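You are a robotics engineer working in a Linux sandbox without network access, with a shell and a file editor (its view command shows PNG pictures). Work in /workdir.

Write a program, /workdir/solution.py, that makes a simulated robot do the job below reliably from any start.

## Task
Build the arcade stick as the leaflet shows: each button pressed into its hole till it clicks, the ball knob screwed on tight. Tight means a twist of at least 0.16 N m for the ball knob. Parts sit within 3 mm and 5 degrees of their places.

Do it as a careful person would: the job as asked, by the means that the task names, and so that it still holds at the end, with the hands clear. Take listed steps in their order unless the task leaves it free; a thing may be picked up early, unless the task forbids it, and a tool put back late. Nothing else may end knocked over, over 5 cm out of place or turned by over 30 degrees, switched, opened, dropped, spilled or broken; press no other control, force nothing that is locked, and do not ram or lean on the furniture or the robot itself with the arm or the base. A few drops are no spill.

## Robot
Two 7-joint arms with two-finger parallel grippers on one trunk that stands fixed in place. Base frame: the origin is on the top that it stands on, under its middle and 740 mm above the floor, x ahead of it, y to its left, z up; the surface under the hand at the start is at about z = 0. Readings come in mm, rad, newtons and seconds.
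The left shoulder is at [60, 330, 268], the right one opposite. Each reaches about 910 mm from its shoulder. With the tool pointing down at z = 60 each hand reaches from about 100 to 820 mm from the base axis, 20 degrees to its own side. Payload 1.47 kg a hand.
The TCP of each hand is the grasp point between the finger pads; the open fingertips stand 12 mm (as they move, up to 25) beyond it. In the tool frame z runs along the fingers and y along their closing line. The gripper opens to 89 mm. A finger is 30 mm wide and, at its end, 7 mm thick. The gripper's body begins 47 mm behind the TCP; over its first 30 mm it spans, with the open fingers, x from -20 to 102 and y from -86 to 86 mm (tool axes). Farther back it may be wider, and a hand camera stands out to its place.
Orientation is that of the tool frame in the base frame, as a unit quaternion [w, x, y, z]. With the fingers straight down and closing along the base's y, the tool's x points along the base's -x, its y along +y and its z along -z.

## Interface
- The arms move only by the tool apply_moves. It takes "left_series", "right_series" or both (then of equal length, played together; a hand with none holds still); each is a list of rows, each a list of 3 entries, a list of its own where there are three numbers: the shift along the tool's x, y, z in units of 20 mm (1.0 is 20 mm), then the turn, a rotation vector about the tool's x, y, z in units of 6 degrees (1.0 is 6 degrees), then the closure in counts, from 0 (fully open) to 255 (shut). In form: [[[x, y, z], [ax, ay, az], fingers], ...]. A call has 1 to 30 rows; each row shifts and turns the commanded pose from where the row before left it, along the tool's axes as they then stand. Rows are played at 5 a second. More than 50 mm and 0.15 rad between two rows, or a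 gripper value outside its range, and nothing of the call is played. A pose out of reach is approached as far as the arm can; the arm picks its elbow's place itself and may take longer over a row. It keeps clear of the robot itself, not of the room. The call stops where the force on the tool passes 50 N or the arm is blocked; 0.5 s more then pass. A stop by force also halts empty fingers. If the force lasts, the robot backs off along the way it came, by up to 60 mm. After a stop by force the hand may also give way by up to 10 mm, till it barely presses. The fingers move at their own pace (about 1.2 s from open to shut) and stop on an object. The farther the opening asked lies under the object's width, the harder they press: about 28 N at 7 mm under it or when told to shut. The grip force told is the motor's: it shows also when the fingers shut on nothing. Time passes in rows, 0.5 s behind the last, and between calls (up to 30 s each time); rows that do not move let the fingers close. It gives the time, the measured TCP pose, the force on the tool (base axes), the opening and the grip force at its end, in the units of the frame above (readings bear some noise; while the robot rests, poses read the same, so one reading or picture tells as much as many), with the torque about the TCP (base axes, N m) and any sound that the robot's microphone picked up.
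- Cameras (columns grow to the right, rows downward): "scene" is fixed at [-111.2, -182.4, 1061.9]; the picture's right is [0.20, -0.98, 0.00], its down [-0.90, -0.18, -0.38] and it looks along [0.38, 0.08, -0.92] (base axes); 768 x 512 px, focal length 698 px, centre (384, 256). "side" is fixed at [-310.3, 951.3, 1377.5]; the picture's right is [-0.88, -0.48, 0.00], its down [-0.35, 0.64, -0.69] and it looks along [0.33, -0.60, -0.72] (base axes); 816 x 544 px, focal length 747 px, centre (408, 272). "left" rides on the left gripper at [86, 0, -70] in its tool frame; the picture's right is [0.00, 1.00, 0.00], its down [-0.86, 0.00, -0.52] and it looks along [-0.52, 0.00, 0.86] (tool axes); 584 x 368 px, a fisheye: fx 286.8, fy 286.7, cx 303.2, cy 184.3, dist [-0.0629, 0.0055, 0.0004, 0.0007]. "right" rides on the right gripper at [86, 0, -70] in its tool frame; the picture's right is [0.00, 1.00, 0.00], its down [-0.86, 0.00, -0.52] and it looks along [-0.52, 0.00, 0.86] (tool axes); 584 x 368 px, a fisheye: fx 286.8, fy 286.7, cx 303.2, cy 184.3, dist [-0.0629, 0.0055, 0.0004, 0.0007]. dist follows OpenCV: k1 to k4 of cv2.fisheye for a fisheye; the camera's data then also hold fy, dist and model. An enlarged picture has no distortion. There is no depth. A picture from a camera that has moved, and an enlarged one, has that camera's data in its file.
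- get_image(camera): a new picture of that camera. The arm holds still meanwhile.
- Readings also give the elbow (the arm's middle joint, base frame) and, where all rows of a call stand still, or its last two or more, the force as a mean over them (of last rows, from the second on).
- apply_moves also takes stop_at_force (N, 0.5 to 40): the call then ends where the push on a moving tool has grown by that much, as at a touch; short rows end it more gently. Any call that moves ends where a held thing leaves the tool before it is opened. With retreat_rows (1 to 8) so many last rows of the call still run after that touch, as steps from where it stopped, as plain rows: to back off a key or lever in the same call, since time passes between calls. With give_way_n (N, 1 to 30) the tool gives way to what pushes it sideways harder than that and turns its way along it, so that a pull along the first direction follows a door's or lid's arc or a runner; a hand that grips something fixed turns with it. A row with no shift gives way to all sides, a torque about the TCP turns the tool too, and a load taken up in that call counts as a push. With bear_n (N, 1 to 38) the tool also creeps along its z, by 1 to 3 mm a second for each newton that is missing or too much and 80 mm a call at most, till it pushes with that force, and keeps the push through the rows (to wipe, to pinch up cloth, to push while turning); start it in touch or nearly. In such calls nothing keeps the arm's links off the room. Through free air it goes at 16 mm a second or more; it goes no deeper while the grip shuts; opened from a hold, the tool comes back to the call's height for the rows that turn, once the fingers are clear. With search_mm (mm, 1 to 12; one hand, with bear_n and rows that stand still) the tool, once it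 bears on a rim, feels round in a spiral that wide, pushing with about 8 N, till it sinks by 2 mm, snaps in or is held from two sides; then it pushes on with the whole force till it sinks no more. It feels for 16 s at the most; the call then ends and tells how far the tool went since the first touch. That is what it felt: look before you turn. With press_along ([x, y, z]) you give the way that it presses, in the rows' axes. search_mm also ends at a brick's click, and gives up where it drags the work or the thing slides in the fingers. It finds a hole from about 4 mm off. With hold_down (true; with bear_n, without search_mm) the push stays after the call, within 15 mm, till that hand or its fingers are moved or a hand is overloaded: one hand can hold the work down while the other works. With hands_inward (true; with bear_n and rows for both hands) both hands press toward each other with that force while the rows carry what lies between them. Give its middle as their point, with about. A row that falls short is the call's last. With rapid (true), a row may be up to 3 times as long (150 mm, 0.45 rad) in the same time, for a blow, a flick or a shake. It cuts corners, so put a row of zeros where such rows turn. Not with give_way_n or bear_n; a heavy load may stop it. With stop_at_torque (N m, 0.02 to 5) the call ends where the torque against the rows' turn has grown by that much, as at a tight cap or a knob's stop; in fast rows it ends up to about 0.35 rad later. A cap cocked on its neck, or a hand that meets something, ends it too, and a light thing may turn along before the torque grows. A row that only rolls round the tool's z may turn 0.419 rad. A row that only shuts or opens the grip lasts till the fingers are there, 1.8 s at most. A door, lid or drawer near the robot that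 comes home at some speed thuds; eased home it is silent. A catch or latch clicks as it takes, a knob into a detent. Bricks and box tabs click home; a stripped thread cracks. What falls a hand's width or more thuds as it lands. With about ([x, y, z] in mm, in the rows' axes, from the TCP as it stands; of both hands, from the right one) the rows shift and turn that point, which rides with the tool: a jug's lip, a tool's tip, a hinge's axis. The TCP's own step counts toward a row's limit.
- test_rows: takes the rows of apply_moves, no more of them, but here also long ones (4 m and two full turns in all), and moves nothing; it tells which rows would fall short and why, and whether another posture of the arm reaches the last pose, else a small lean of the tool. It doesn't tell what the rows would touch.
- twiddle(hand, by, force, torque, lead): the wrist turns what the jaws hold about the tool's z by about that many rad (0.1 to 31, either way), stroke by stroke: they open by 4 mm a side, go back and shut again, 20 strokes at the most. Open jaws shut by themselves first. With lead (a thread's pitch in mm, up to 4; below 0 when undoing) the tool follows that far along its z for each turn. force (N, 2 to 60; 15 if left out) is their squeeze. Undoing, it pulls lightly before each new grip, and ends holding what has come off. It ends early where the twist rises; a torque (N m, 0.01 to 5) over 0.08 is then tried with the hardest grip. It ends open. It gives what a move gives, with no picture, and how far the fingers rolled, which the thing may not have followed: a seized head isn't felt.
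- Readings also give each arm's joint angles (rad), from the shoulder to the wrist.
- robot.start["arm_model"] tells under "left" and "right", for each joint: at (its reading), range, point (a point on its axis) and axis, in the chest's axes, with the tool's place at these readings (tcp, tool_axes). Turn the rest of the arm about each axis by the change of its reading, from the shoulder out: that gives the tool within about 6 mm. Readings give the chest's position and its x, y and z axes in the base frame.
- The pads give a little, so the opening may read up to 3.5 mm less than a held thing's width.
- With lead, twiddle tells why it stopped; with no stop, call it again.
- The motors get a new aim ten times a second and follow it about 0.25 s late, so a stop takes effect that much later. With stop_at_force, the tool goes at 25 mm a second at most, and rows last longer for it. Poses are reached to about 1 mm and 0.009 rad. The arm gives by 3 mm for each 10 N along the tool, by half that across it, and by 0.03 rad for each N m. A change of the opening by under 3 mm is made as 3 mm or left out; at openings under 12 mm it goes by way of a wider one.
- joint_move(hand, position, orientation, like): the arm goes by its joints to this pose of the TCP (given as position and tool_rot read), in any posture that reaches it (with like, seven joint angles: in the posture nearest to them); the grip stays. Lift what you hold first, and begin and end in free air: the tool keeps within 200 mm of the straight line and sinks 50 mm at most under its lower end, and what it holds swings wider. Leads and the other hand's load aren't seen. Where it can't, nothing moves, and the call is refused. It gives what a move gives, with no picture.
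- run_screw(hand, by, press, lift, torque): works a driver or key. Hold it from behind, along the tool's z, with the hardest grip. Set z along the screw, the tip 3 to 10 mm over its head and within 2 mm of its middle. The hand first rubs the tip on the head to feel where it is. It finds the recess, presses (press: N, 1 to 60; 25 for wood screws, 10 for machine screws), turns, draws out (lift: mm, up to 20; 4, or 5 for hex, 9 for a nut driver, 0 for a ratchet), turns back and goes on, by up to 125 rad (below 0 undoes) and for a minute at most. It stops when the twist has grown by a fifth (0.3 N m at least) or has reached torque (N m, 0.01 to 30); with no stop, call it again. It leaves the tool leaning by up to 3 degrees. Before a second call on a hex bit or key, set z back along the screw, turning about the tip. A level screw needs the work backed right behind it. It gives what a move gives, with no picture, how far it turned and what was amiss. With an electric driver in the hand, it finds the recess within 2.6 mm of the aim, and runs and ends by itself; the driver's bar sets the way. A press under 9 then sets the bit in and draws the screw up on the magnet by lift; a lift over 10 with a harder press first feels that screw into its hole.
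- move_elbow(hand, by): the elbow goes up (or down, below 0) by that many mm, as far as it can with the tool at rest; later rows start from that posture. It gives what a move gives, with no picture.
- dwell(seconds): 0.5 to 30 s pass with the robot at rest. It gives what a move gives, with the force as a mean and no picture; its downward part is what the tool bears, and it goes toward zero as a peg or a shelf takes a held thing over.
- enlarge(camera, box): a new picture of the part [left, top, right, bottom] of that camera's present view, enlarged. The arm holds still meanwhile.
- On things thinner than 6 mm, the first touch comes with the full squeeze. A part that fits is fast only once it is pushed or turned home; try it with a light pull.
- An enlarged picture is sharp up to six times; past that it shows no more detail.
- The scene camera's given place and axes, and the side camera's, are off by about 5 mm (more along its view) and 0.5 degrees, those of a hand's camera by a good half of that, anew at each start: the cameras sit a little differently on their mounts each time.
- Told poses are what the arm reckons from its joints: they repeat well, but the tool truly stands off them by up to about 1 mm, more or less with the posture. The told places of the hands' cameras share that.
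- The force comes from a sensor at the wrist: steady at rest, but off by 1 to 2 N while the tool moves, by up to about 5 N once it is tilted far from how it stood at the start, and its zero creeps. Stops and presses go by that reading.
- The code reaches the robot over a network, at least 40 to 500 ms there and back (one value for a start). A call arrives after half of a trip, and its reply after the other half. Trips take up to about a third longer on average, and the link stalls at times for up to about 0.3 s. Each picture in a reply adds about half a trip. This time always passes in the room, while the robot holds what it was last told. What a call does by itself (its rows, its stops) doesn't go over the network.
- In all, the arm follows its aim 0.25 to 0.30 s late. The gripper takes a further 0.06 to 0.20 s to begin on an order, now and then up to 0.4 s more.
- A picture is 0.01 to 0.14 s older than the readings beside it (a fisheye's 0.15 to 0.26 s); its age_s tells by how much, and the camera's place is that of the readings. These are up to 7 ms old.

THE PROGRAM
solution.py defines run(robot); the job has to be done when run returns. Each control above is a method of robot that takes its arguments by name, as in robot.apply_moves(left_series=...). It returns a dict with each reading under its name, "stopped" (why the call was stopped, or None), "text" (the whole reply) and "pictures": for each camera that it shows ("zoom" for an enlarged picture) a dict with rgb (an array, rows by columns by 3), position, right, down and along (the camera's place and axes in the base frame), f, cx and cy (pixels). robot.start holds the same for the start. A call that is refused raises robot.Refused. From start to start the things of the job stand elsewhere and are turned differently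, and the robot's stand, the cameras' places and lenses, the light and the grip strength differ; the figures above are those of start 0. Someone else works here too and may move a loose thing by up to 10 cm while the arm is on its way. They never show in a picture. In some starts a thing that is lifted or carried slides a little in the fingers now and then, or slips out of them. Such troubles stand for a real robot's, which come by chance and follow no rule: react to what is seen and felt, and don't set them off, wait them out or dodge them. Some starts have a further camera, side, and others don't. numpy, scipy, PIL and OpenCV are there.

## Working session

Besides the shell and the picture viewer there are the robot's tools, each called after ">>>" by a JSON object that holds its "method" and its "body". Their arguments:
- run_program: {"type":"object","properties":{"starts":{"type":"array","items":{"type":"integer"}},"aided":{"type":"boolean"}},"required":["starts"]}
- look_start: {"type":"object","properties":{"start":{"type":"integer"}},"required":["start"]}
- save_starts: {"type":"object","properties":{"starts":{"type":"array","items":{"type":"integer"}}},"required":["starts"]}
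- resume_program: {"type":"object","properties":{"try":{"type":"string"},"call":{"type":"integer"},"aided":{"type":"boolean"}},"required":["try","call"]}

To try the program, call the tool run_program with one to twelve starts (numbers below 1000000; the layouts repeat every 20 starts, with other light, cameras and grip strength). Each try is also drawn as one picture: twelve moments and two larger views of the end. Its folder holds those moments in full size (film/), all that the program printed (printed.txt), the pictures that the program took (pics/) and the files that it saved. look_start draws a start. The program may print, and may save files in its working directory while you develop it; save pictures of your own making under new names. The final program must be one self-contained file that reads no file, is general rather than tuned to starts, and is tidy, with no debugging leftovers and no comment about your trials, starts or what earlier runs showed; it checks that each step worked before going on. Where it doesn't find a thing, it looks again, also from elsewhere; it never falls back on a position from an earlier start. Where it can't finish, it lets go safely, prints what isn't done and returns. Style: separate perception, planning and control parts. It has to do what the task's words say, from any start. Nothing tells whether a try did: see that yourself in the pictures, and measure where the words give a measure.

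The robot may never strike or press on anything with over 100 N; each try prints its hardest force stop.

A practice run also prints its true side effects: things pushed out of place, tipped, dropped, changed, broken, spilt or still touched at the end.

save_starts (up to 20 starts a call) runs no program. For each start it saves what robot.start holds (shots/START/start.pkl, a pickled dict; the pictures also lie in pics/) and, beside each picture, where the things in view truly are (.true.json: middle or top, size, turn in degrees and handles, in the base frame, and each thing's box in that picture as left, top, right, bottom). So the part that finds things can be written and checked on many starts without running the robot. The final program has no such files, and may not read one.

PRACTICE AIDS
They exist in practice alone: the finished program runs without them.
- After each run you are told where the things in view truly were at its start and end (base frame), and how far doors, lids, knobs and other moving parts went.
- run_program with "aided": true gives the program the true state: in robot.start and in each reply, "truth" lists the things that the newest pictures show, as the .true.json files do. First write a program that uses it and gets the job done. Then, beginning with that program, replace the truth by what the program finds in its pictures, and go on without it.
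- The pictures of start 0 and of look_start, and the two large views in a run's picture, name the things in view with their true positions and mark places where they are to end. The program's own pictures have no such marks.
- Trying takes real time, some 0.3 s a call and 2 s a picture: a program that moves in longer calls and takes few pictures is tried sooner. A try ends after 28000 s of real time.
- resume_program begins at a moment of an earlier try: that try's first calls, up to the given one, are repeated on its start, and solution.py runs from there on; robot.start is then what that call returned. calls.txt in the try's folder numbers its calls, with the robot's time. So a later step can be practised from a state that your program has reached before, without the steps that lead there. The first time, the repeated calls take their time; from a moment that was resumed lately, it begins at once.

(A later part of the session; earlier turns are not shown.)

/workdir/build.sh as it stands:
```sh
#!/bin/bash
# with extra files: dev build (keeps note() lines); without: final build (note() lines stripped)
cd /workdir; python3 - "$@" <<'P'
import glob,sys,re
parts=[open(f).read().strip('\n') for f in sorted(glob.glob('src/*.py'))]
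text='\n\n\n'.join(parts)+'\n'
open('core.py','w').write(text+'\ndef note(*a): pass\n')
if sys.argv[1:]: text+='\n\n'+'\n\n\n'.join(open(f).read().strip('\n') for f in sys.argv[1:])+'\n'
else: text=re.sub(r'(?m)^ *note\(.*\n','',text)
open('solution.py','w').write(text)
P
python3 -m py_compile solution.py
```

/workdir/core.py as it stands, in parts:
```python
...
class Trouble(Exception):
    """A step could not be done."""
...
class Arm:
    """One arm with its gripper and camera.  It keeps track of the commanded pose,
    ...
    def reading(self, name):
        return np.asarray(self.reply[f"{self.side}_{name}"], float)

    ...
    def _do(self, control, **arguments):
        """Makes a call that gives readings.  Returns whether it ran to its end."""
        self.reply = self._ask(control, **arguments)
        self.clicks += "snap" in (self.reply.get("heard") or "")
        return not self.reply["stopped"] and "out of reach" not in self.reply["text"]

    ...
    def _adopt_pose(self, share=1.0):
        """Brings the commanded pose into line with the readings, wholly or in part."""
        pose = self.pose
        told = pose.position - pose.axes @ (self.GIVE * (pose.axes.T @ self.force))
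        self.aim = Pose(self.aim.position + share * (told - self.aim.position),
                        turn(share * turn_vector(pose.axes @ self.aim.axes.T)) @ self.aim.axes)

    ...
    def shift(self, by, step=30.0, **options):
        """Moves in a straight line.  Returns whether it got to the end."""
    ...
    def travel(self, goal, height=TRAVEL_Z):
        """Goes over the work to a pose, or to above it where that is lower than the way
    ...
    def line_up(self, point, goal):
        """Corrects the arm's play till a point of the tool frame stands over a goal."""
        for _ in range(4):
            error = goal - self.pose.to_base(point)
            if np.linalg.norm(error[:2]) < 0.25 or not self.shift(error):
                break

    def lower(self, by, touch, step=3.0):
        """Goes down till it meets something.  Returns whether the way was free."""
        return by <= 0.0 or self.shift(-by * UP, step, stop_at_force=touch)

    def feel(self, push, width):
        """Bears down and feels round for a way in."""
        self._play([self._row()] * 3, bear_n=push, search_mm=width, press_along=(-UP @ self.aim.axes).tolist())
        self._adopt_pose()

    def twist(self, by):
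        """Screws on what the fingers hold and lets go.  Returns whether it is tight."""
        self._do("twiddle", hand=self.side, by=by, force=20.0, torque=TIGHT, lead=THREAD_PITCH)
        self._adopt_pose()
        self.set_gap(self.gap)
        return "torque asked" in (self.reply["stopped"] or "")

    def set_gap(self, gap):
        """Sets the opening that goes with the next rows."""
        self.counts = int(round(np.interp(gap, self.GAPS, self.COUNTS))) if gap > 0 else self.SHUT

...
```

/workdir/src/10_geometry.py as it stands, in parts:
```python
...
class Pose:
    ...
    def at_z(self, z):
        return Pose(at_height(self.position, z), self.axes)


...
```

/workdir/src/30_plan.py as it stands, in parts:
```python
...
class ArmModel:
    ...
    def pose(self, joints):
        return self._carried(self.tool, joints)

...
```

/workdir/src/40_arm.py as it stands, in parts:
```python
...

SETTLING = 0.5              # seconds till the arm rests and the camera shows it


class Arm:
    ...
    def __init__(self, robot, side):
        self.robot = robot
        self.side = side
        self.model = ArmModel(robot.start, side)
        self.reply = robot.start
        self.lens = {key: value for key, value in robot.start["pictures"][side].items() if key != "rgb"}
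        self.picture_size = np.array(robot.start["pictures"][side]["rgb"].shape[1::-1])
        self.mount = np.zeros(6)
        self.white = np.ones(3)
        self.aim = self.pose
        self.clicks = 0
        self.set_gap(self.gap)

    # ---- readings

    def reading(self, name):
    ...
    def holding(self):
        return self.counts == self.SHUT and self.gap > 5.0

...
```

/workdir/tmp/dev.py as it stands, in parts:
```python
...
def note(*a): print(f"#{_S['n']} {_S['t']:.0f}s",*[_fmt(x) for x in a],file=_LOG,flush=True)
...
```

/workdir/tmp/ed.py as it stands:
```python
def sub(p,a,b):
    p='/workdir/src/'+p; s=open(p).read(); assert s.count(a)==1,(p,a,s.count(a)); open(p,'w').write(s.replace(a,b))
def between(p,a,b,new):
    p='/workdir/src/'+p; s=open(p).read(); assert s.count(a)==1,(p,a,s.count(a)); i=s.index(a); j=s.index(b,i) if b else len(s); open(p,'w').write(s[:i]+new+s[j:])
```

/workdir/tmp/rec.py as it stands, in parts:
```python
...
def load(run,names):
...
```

View /workdir/runs/041_start79/film.png

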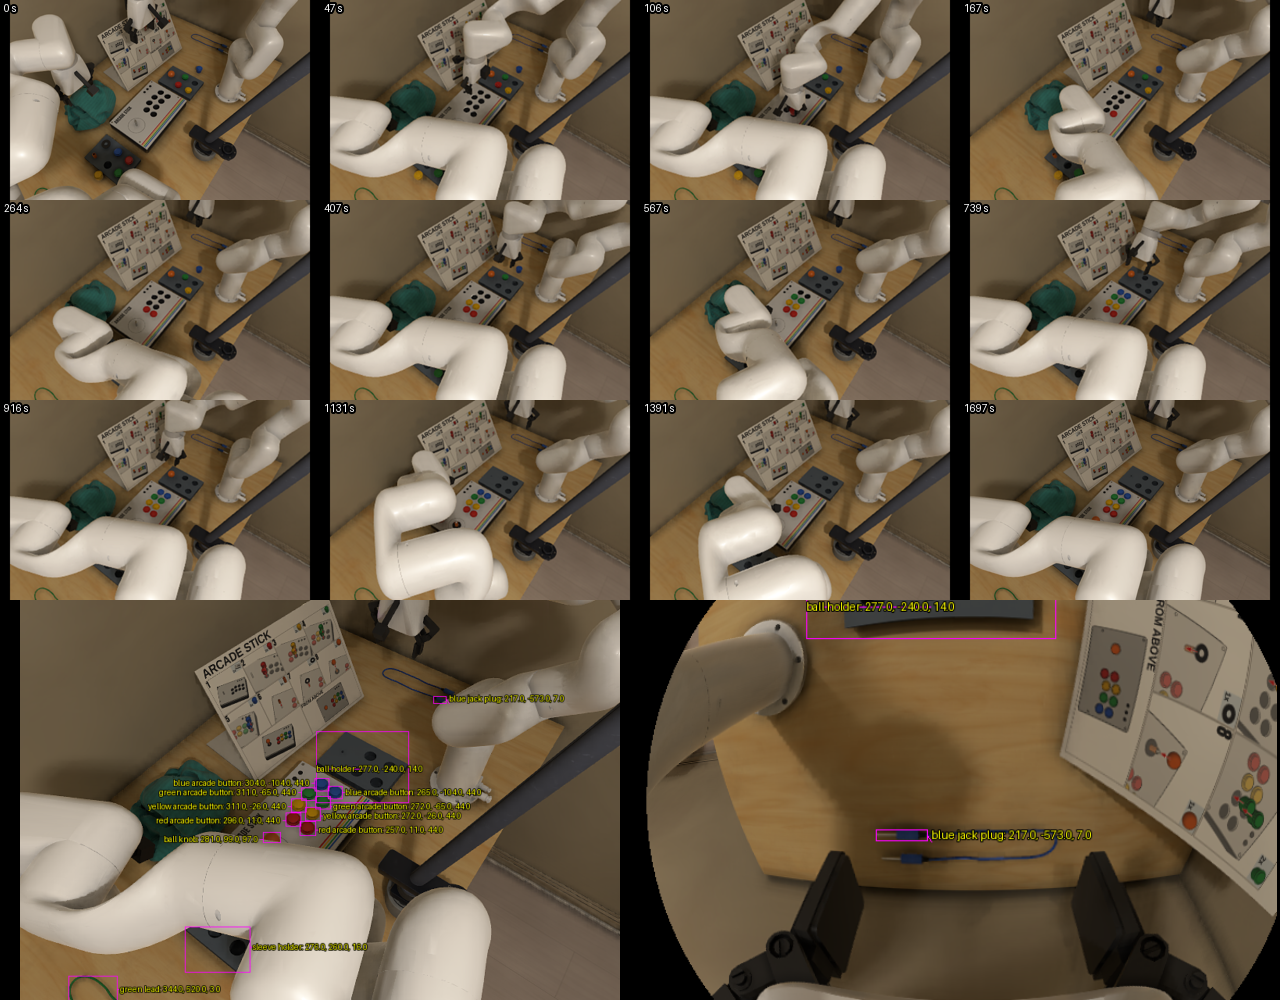

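```bash
cd /workdir && grep -h "lowered\|twisted\|off centre" runs/041_*/log.txt runs/033_*/log.txt | grep -B1 -A1 "off centre" | grep -v '^--' | cut -c1-100 | paste - - - | cut -c1-190; cat > solution.py <<'P'
import numpy as np, cv2
def ball(r):
    return [(t['name'],np.round(t['centre'],2).tolist(),round(t['tilt'],1),round(t['yaw'],1)) for t in r.get('truth') or [] if 'knob' in t['name'] or 'case' in t['name']]
def run(robot):
    s=robot.start
    print(s['right_position'],s['right_finger_gap'],s['right_force'],ball(s))
    r=robot.get_image(camera='right'); print(ball(r))
    r=robot.twiddle(hand='right',by=20.0,force=20.0,torque=0.3,lead=1.0)
    print(r['text'][:1200])
    r=robot.get_image(camera='right'); print(ball(r))
P
```

```text
#608 835s lowered [-0.45,0.8,86.3] [-0.1,0.9,0.8]	#608 835s off centre [0.13,-0.0,-0.15] 0.16	#612 1004s twisted True the twist at the wrist rose to the torque asked for
#612 897s lowered [-0.02,0.84,86.1] [0.2,0.6,0.4]	#612 897s off centre [-0.06,0.0,-0.68] 0.36	#616 1068s twisted True the twist at the wrist rose to the torque asked for
#615 899s lowered [0.21,0.24,86.2] [1.5,0.6,0.1]	#615 899s off centre [-0.55,-0.0,-0.44] 0.0	#619 1068s twisted True the twist at the wrist rose to the torque asked for
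#607 936s lowered [-0.17,0.52,86.1] [0.2,0.1,0.0]	#607 936s off centre [-0.34,0.0,-0.94] 0.32	#611 1110s twisted True the twist at the wrist rose to the torque asked for
#617 889s lowered [-0.08,0.06,87.3] [-1.2,-0.1,0.8]	#617 889s off centre [0.31,0.0,-0.84] 0.41	#621 1080s twisted True the twist at the wrist rose to the torque asked for
#619 936s lowered [0.01,0.36,86.3] [0.6,0.9,0.6]	#619 936s off centre [-0.23,-0.0,-0.64] 0.26	#623 1116s twisted True the twist at the wrist rose to the torque asked for
#615 963s lowered [-0.04,0.43,86.0] [-0.3,0.3,0.3]	#615 963s off centre [-0.07,0.0,-0.44] 0.11	#619 1132s twisted True the twist at the wrist rose to the torque asked for
#607 982s lowered [0.39,-0.17,85.9] [-0.6,-0.4,-1.0]	#607 982s off centre [0.49,0.0,-0.25] 0.11	#611 1151s twisted True the twist at the wrist rose to the torque asked for
#635 930s lowered [0.13,0.35,86.3] [0.0,0.4,0.7]	#635 930s off centre [0.13,-0.0,-0.14] 0.16	#639 1108s twisted True the twist at the wrist rose to the torque asked for
#607 904s lowered [-0.42,0.55,85.9] [0.3,0.4,-0.3]	#607 904s off centre [-0.35,0.0,-0.33] 0.16	#611 1083s twisted True the twist at the wrist rose to the torque asked for
#613 948s lowered [0.26,0.52,86.0] [0.0,0.1,0.6]	#613 948s off centre [-0.08,-0.0,0.03] 0.0	#617 1117s twisted True the twist at the wrist rose to the torque asked for
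#611 934s lowered [-0.06,0.78,86.0] [0.1,1.0,-2.1]	#611 934s off centre [0.22,-0.0,-0.25] 0.16	#616 965s twisted False the jaws are shut, and hold nothing
#943 1501s lowered [0.33,0.22,86.6] [1.1,-1.3,-2.1]	#943 1501s off centre [0.9,0.0,-0.2] 0.0	#947 1683s twisted True the twist at the wrist rose to the torque asked for
#626 1070s lowered [0.09,0.5,86.6] [0.6,0.0,0.9]	#626 1070s off centre [-0.41,0.0,-0.34] 0.16	#630 1249s twisted True the twist at the wrist rose to the torque asked for
#592 920s lowered [-0.18,-0.05,87.4] [-0.5,-0.6,0.4]	#592 920s off centre [-0.15,0.0,-0.44] 0.11	#596 1118s twisted True the twist at the wrist rose to the torque asked for
#585 953s lowered [0.47,0.69,86.2] [-0.2,0.3,0.4]	#585 953s off centre [0.31,-0.0,-0.33] 0.26	#589 1124s twisted True the twist at the wrist rose to the torque asked for
#603 901s lowered [0.22,0.25,86.1] [0.6,1.2,1.7]	#603 901s off centre [0.25,0.0,-0.57] 0.11	#607 1073s twisted True the twist at the wrist rose to the torque asked for
#599 976s lowered [0.22,0.02,87.4] [0.4,0.3,0.5]	#599 976s off centre [0.21,0.0,0.16] 0.11	#603 1156s twisted True the twist at the wrist rose to the torque asked for
#610 962s lowered [-0.16,0.39,87.7] [0.5,-0.1,0.0]	#610 962s off centre [-0.23,-0.0,0.46] 0.26	#614 1160s twisted True the twist at the wrist rose to the torque asked for
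#596 1084s lowered [0.07,0.26,87.1] [-0.5,0.1,0.3]	#596 1084s off centre [-0.07,0.0,-0.15] 0.26	#600 1276s twisted True the twist at the wrist rose to the torque asked for
#591 1011s lowered [-0.84,0.54,86.1] [0.1,0.6,1.7]	#591 1011s off centre [0.4,0.0,-0.45] 0.46	#595 1192s twisted True the twist at the wrist rose to the torque asked for
#588 851s lowered [0.67,0.7,86.5] [0.8,0.0,0.4]	#588 851s off centre [-0.1,-0.0,-0.54] 0.16	#592 1019s twisted True the twist at the wrist rose to the torque asked for
#607 866s lowered [0.04,0.52,86.0] [0.4,0.1,0.8]	#607 866s off centre [-0.53,0.0,-0.45] 0.23	#611 1046s twisted True the twist at the wrist rose to the torque asked for
#590 849s lowered [0.3,0.08,86.0] [0.2,0.4,0.6]	#590 849s off centre [0.22,-0.0,0.16] 0.26	#594 1018s twisted True the twist at the wrist rose to the torque asked for
#604 924s lowered [0.41,0.84,86.2] [-0.1,2.4,-0.7]	#604 924s off centre [-0.15,-0.0,0.15] 0.23	#608 1103s twisted True the twist at the wrist rose to the torque asked for
```

>>> {"method": "resume_program", "body": {"try": "041_start79", "call": 611, "aided": true}}

```text
start 79: the program ran to its end; ended at 1000 s after 3 calls; force stops 0; side effects: none; picture: runs/042_start79/film.png
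truly, at the start (base frame, mm): shaft sleeve middle [337.0, 296.0, 33.0], turned -90.0 degrees; dust washer middle [337.0, 232.0, 29.0], turned -90.0 degrees; green arcade button middle [215.0, 291.0, 20.0], turned -90.0 degrees; red arcade button middle [215.0, 229.0, 20.0], turned -90.0 degrees; yellow arcade button middle [272.0, 342.0, 16.0], turned -3.0 degrees; blue arcade button middle [273.0, 229.0, 20.0], turned -90.0 degrees; yellow arcade button middle [215.0, -209.0, 20.0], turned -90.0 degrees; blue arcade button middle [247.0, -366.0, 16.0], turned 48.0 degrees; red arcade button middle [273.0, -209.0, 20.0], turned -90.0 degrees; green arcade button middle [273.0, -271.0, 20.0], turned -90.0 degrees; ball knob middle [337.0, -240.0, 37.0], turned -90.0 degrees; teal t-shirt middle [530.0, 134.0, 46.0], its own corners (two of the hem, then the upper outer ends) [[629.0, 91.0, 2.0], [597.0, 110.0, 2.0], [627.0, 173.0, 31.0], [626.0, 160.0, 4.0]], the middle of its top edge [472.0, 155.0, 79.0], 13% lying open; sleeve holder middle [277.0, 260.0, 16.0], turned -90.0 degrees; arcade stick case middle [282.0, 10.0, 45.0], turned -90.0 degrees; arcade stick leaflet middle [532.0, -261.0, 133.0], turned -96.0 degrees; ball holder middle [277.0, -240.0, 14.0], turned -90.0 degrees
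truly, at the end (base frame, mm): shaft sleeve middle [281.0, 98.0, 65.0], turned -90.0 degrees; dust washer middle [282.0, 98.0, 53.0], turned -90.0 degrees; green arcade button middle [311.0, -66.0, 44.0], turned -118.0 degrees; red arcade button middle [297.0, 10.0, 44.0], turned -135.0 degrees; yellow arcade button middle [272.0, -27.0, 44.0], turned -32.0 degrees; blue arcade button middle [265.0, -105.0, 44.0], turned -90.0 degrees; yellow arcade button middle [311.0, -27.0, 44.0], turned -90.0 degrees; blue arcade button middle [304.0, -105.0, 44.0], turned 104.0 degrees; red arcade button middle [258.0, 10.0, 44.0], turned -44.0 degrees; green arcade button middle [272.0, -66.0, 44.0], turned -90.0 degrees; ball knob middle [282.0, 98.0, 100.0], turned -99.0 degrees; arcade stick case middle [282.0, 10.0, 45.0], turned -90.0 degrees; sleeve holder middle [276.0, 260.0, 16.0], turned -90.0 degrees; teal t-shirt middle [530.0, 134.0, 46.0], its own corners (two of the hem, then the upper outer ends) [[629.0, 91.0, 2.0], [597.0, 110.0, 2.0], [627.0, 173.0, 31.0], [626.0, 160.0, 4.0]], the middle of its top edge [472.0, 155.0, 79.0], 13% lying open; green jack plug middle [217.0, 498.0, 7.0], turned -101.0 degrees; green lead middle [344.0, 520.0, 3.0]
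[281.8, 98.0, 115.8] 34.6 [0.1, 1.0, -2.1] [('ball knob', [282.0, 98.0, 103.0], 0, -90.0), ('arcade stick case', [282.0, 10.0, 45.0], 0, -90.0)]
[('ball knob', [282.0, 98.0, 103.0], 0, -90.0), ('arcade stick case', [282.0, 10.0, 45.0], 0, -90.0)]
time: 999.8
left_position: [310.0, 410.0, 259.9]
left_tool_rot: [-0.001, -0.706, 0.708, -0.001]
left_force: [0.1, 0.0, -0.2]
left_mean force: [0.13, 0.01, -0.06]
left_torque: [0.01, 0.02, -0.01]
left_finger_gap: 88.8
left_finger_force: 0.0
left_joint angles: [-0.318, -0.761, 0.003, 2.583, 0.005, 1.323, -1.888]
left_elbow: [-95.8, 278.8, 516.1]
right_position: [281.9, 98.0, 112.9]
right_tool_rot: [-0.005, -0.645, 0.764, -0.004]
right_force: [-1.1, -0.3, -0.3]
right_mean force: [-1.05, -0.18, -0.18]
right_torque: [0.05, -0.14, 0.0]
right_finger_gap: 50.8
right_finger_force: 0.1
right_joint angles: [0.963, 0.202, 0.134, 2.143, -0.042, 0.81, 2.864]
right_elbow: [116.9, -236.0, 544.9]
chest position: [-0.0, 0.2, 267.9]
chest axes: [[1.0, 0.0, 0.0], [0.0, 1.0, 0.0], [0.0, 0.0, 1.0]]
fingers rolled: 19.024
strokes: 7
[('ball knob', [282.0, 98.0, 100.0], 0, -99.0), ('arcade stick case', [282.0, 10.0, 45.0], 0, -90.0)]
```

```bash
cd /workdir && cat > tmp/x1.py <<'P'
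def _ball(robot):
    r=robot.get_image(camera='right')
    return [(t['centre'],t['tilt'],t['yaw']) for t in r.get('truth') or [] if 'knob' in t['name'] or 'case' in t['name']]
def _run(robot):
    import pickle
    st=dict(pickle.load(open('/workdir/shots/19/start.pkl','rb'))); st.update({k:v for k,v in robot.start.items() if k!='pictures'})
    robot.start=st
    arm=Arm(robot,'right'); arm.set_gap(0.0)
    rng=np.random.default_rng(1)
    home=arm.pose
    for k in range(16):
        j7=arm.reading('joint angles')[6]
        t0=arm.reply['time']
        arm.twist(6.0); note('trial',k,'j7',j7,'force',arm.force,arm.reply['stopped'],arm.reply['time']-t0,arm.reply.get('strokes'),_ball(robot))
        if arm.reply['stopped']: break
        arm._do('twiddle',hand='right',by=-20.0,force=20.0,lead=-1.0); arm._adopt_pose(); arm.set_gap(0.0)
        note('  undone',arm.reply['stopped'],arm.gap,arm.pose.position,_ball(robot))
        if not 30<arm.gap<36: break
        p=arm.pose.position.copy()
        arm.shift(np.array([0,0,home.position[2]+12-p[2]]),6.0)
        arm.travel(home.at_z(home.position[2]+14),height=home.position[2]+10)
        a=rng.uniform(0,6.28); off=rng.uniform(.5,1.4)*np.array([np.cos(a),np.sin(a),0])
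        arm.line_up(np.zeros(3),home.at_z(home.position[2]+10).position+off)
        free=arm.lower(12.3,touch=3.0)
        note('  lowered',free,off,arm.pose.position-home.position,arm.force)
        if arm.pose.position[2]-home.position[2]>1.9:
            arm.feel(6.0,3.0); note('  felt',arm.pose.position-home.position)
P
./build.sh tmp/dev.py tmp/x1.py; ls shots/19
```

```text
pics
start.pkl
```

>>> {"method": "resume_program", "body": {"try": "041_start79", "call": 611, "aided": true}}

```text
start 79: the program ran to its end; ended at 956 s after 2 calls; force stops 0; side effects: none; picture: runs/043_start79/film.png
truly, at the start (base frame, mm): shaft sleeve middle [337.0, 296.0, 33.0], turned -90.0 degrees; dust washer middle [337.0, 232.0, 29.0], turned -90.0 degrees; green arcade button middle [215.0, 291.0, 20.0], turned -90.0 degrees; red arcade button middle [215.0, 229.0, 20.0], turned -90.0 degrees; yellow arcade button middle [272.0, 342.0, 16.0], turned -3.0 degrees; blue arcade button middle [273.0, 229.0, 20.0], turned -90.0 degrees; yellow arcade button middle [215.0, -209.0, 20.0], turned -90.0 degrees; blue arcade button middle [247.0, -366.0, 16.0], turned 48.0 degrees; red arcade button middle [273.0, -209.0, 20.0], turned -90.0 degrees; green arcade button middle [273.0, -271.0, 20.0], turned -90.0 degrees; ball knob middle [337.0, -240.0, 37.0], turned -90.0 degrees; teal t-shirt middle [530.0, 134.0, 46.0], its own corners (two of the hem, then the upper outer ends) [[629.0, 91.0, 2.0], [597.0, 110.0, 2.0], [627.0, 173.0, 31.0], [626.0, 160.0, 4.0]], the middle of its top edge [472.0, 155.0, 79.0], 13% lying open; sleeve holder middle [277.0, 260.0, 16.0], turned -90.0 degrees; arcade stick case middle [282.0, 10.0, 45.0],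 turned -90.0 degrees; arcade stick leaflet middle [532.0, -261.0, 133.0], turned -96.0 degrees; ball holder middle [277.0, -240.0, 14.0], turned -90.0 degrees
truly, at the end (base frame, mm): shaft sleeve middle [282.0, 97.0, 65.0], turned -91.0 degrees; dust washer middle [281.0, 98.0, 53.0], turned -90.0 degrees; green arcade button middle [311.0, -66.0, 44.0], turned -118.0 degrees; red arcade button middle [297.0, 10.0, 44.0], turned -135.0 degrees; yellow arcade button middle [272.0, -27.0, 44.0], turned -32.0 degrees; blue arcade button middle [265.0, -105.0, 44.0], turned -90.0 degrees; yellow arcade button middle [311.0, -27.0, 44.0], turned -90.0 degrees; blue arcade button middle [304.0, -105.0, 44.0], turned 104.0 degrees; red arcade button middle [258.0, 10.0, 44.0], turned -44.0 degrees; green arcade button middle [272.0, -66.0, 44.0], turned -90.0 degrees; ball knob middle [187.0, 178.0, 17.0], turned 77.0 degrees; arcade stick case middle [282.0, 10.0, 45.0], turned -90.0 degrees; sleeve holder middle [276.0, 260.0, 16.0], turned -90.0 degrees; teal t-shirt middle [530.0, 134.0, 46.0], its own corners (two of the hem, then the upper outer ends) [[629.0, 91.0, 2.0], [597.0, 110.0, 2.0], [627.0, 173.0, 31.0], [626.0, 160.0, 4.0]], the middle of its top edge [472.0, 155.0, 79.0], 13% lying open; green jack plug middle [217.0, 498.0, 7.0], turned -101.0 degrees; green lead middle [344.0, 520.0, 3.0]
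```

```bash
cd /workdir && cut -c1-230 runs/043_start79/log.txt | head -70
```

```text
#1 956s   STOP twiddle the grip shut on nothing
#2 956s trial 0 j7 -0.47 force [-0.57,-0.25,-0.1] the grip shut on nothing 22.1 2 (((187.0,178.0,17.0),56,77.0),((282.0,10.0,45.0),0,-90.0))
```

```bash
cd /workdir && cat > solution.py <<'P'
import numpy as np, cv2
def ball(r):
    return [(t['centre'],t['tilt'],t['yaw']) for t in r.get('truth') or [] if 'knob' in t['name']]
def run(robot):
    for k in range(3):
        r=robot.twiddle(hand='right',by=3.0,force=20.0,torque=0.3,lead=1.0)
        print(r['time'],r['stopped'],r.get('strokes'),r.get('fingers rolled'),r['right_position'],r['right_joint angles'][6],r['right_finger_gap'],r['right_force'],r.get('heard'))
        r=robot.get_image(camera='right'); print(ball(r))
P
```

```text
(no output)
```

>>> {"method": "resume_program", "body": {"try": "041_start79", "call": 611, "aided": true}}

```text
start 79: the program ran to its end; ended at 974 s after 6 calls; force stops 0; side effects: none; picture: runs/044_start79/film.png
truly, at the start (base frame, mm): shaft sleeve middle [337.0, 296.0, 33.0], turned -90.0 degrees; dust washer middle [337.0, 232.0, 29.0], turned -90.0 degrees; green arcade button middle [215.0, 291.0, 20.0], turned -90.0 degrees; red arcade button middle [215.0, 229.0, 20.0], turned -90.0 degrees; yellow arcade button middle [272.0, 342.0, 16.0], turned -3.0 degrees; blue arcade button middle [273.0, 229.0, 20.0], turned -90.0 degrees; yellow arcade button middle [215.0, -209.0, 20.0], turned -90.0 degrees; blue arcade button middle [247.0, -366.0, 16.0], turned 48.0 degrees; red arcade button middle [273.0, -209.0, 20.0], turned -90.0 degrees; green arcade button middle [273.0, -271.0, 20.0], turned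 -90.0 degrees; ball knob middle [337.0, -240.0, 37.0], turned -90.0 degrees; teal t-shirt middle [530.0, 134.0, 46.0], its own corners (two of the hem, then the upper outer ends) [[629.0, 91.0, 2.0], [597.0, 110.0, 2.0], [627.0, 173.0, 31.0], [626.0, 160.0, 4.0]], the middle of its top edge [472.0, 155.0, 79.0], 13% lying open; sleeve holder middle [277.0, 260.0, 16.0], turned -90.0 degrees; arcade stick case middle [282.0, 10.0, 45.0], turned -90.0 degrees; arcade stick leaflet middle [532.0, -261.0, 133.0], turned -96.0 degrees; ball holder middle [277.0, -240.0, 14.0], turned -90.0 degrees
truly, at the end (base frame, mm): shaft sleeve middle [281.0, 98.0, 65.0], turned -90.0 degrees; dust washer middle [281.0, 98.0, 53.0], turned -90.0 degrees; green arcade button middle [311.0, -66.0, 44.0], turned -118.0 degrees; red arcade button middle [297.0, 10.0, 44.0], turned -135.0 degrees; yellow arcade button middle [272.0, -27.0, 44.0], turned -32.0 degrees; blue arcade button middle [265.0, -105.0, 44.0], turned -90.0 degrees; yellow arcade button middle [311.0, -27.0, 44.0], turned -90.0 degrees; blue arcade button middle [304.0, -105.0, 44.0], turned 104.0 degrees; red arcade button middle [258.0, 10.0, 44.0], turned -44.0 degrees; green arcade button middle [272.0, -66.0, 44.0], turned -90.0 degrees; ball knob middle [391.0, 198.0, 17.0], turned -145.0 degrees; arcade stick case middle [282.0, 10.0, 45.0], turned -90.0 degrees; sleeve holder middle [276.0, 260.0, 16.0], turned -90.0 degrees; teal t-shirt middle [530.0, 134.0, 45.0], its own corners (two of the hem, then the upper outer ends) [[629.0, 91.0, 2.0], [597.0, 110.0, 2.0], [627.0, 173.0, 31.0], [626.0, 160.0, 4.0]], the middle of its top edge [470.0, 155.0, 78.0], 13% lying open; green jack plug middle [217.0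, 498.0, 7.0], turned -101.0 degrees; green lead middle [344.0, 520.0, 3.0]
941.9 None 2 3.002 [278.7, 99.0, 120.8] 2.538 51.2 [-1.0, -0.3, 0.0] None
[([269.0, 100.0, 97.0], 50, 99.0)]
971.2 the grip shut on nothing 2 2.269 [281.4, 98.8, 122.7] 1.682 0.0 [-0.6, -0.3, -0.2] None
[([391.0, 198.0, 17.0], 129, -145.0)]
973.7 the jaws are shut, and hold nothing 0 0.0 [281.4, 98.8, 122.7] 1.682 0.0 [-0.7, -0.3, -0.2] None
[([391.0, 198.0, 17.0], 129, -145.0)]
```

```bash
cd /workdir/tmp && python3 - <<'P'
from ed import *
sub('40_arm.py','''        self.set_gap(self.gap)
        return "torque asked"''','''        self.set_gap(self.gap)
        if self.gap < EMPTY_GAP:
            raise Trouble("the fingers lost what they were turning")
        return "torque asked"''')
sub('40_arm.py','''self.counts == self.SHUT and self.gap > 5.0''','''self.counts == self.SHUT and self.gap > EMPTY_GAP''')
sub('40_arm.py','''SETTLING = 0.5              # seconds till the arm rests and the camera shows it
''','''SETTLING = 0.5              # seconds till the arm rests and the camera shows it
EMPTY_GAP = 5.0             # the opening under which the fingers hold nothing
''')
P
cd /workdir; ./build.sh && python3 tmp/lint.py; ./build.sh tmp/dev.py
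```

```text
(no output)
```

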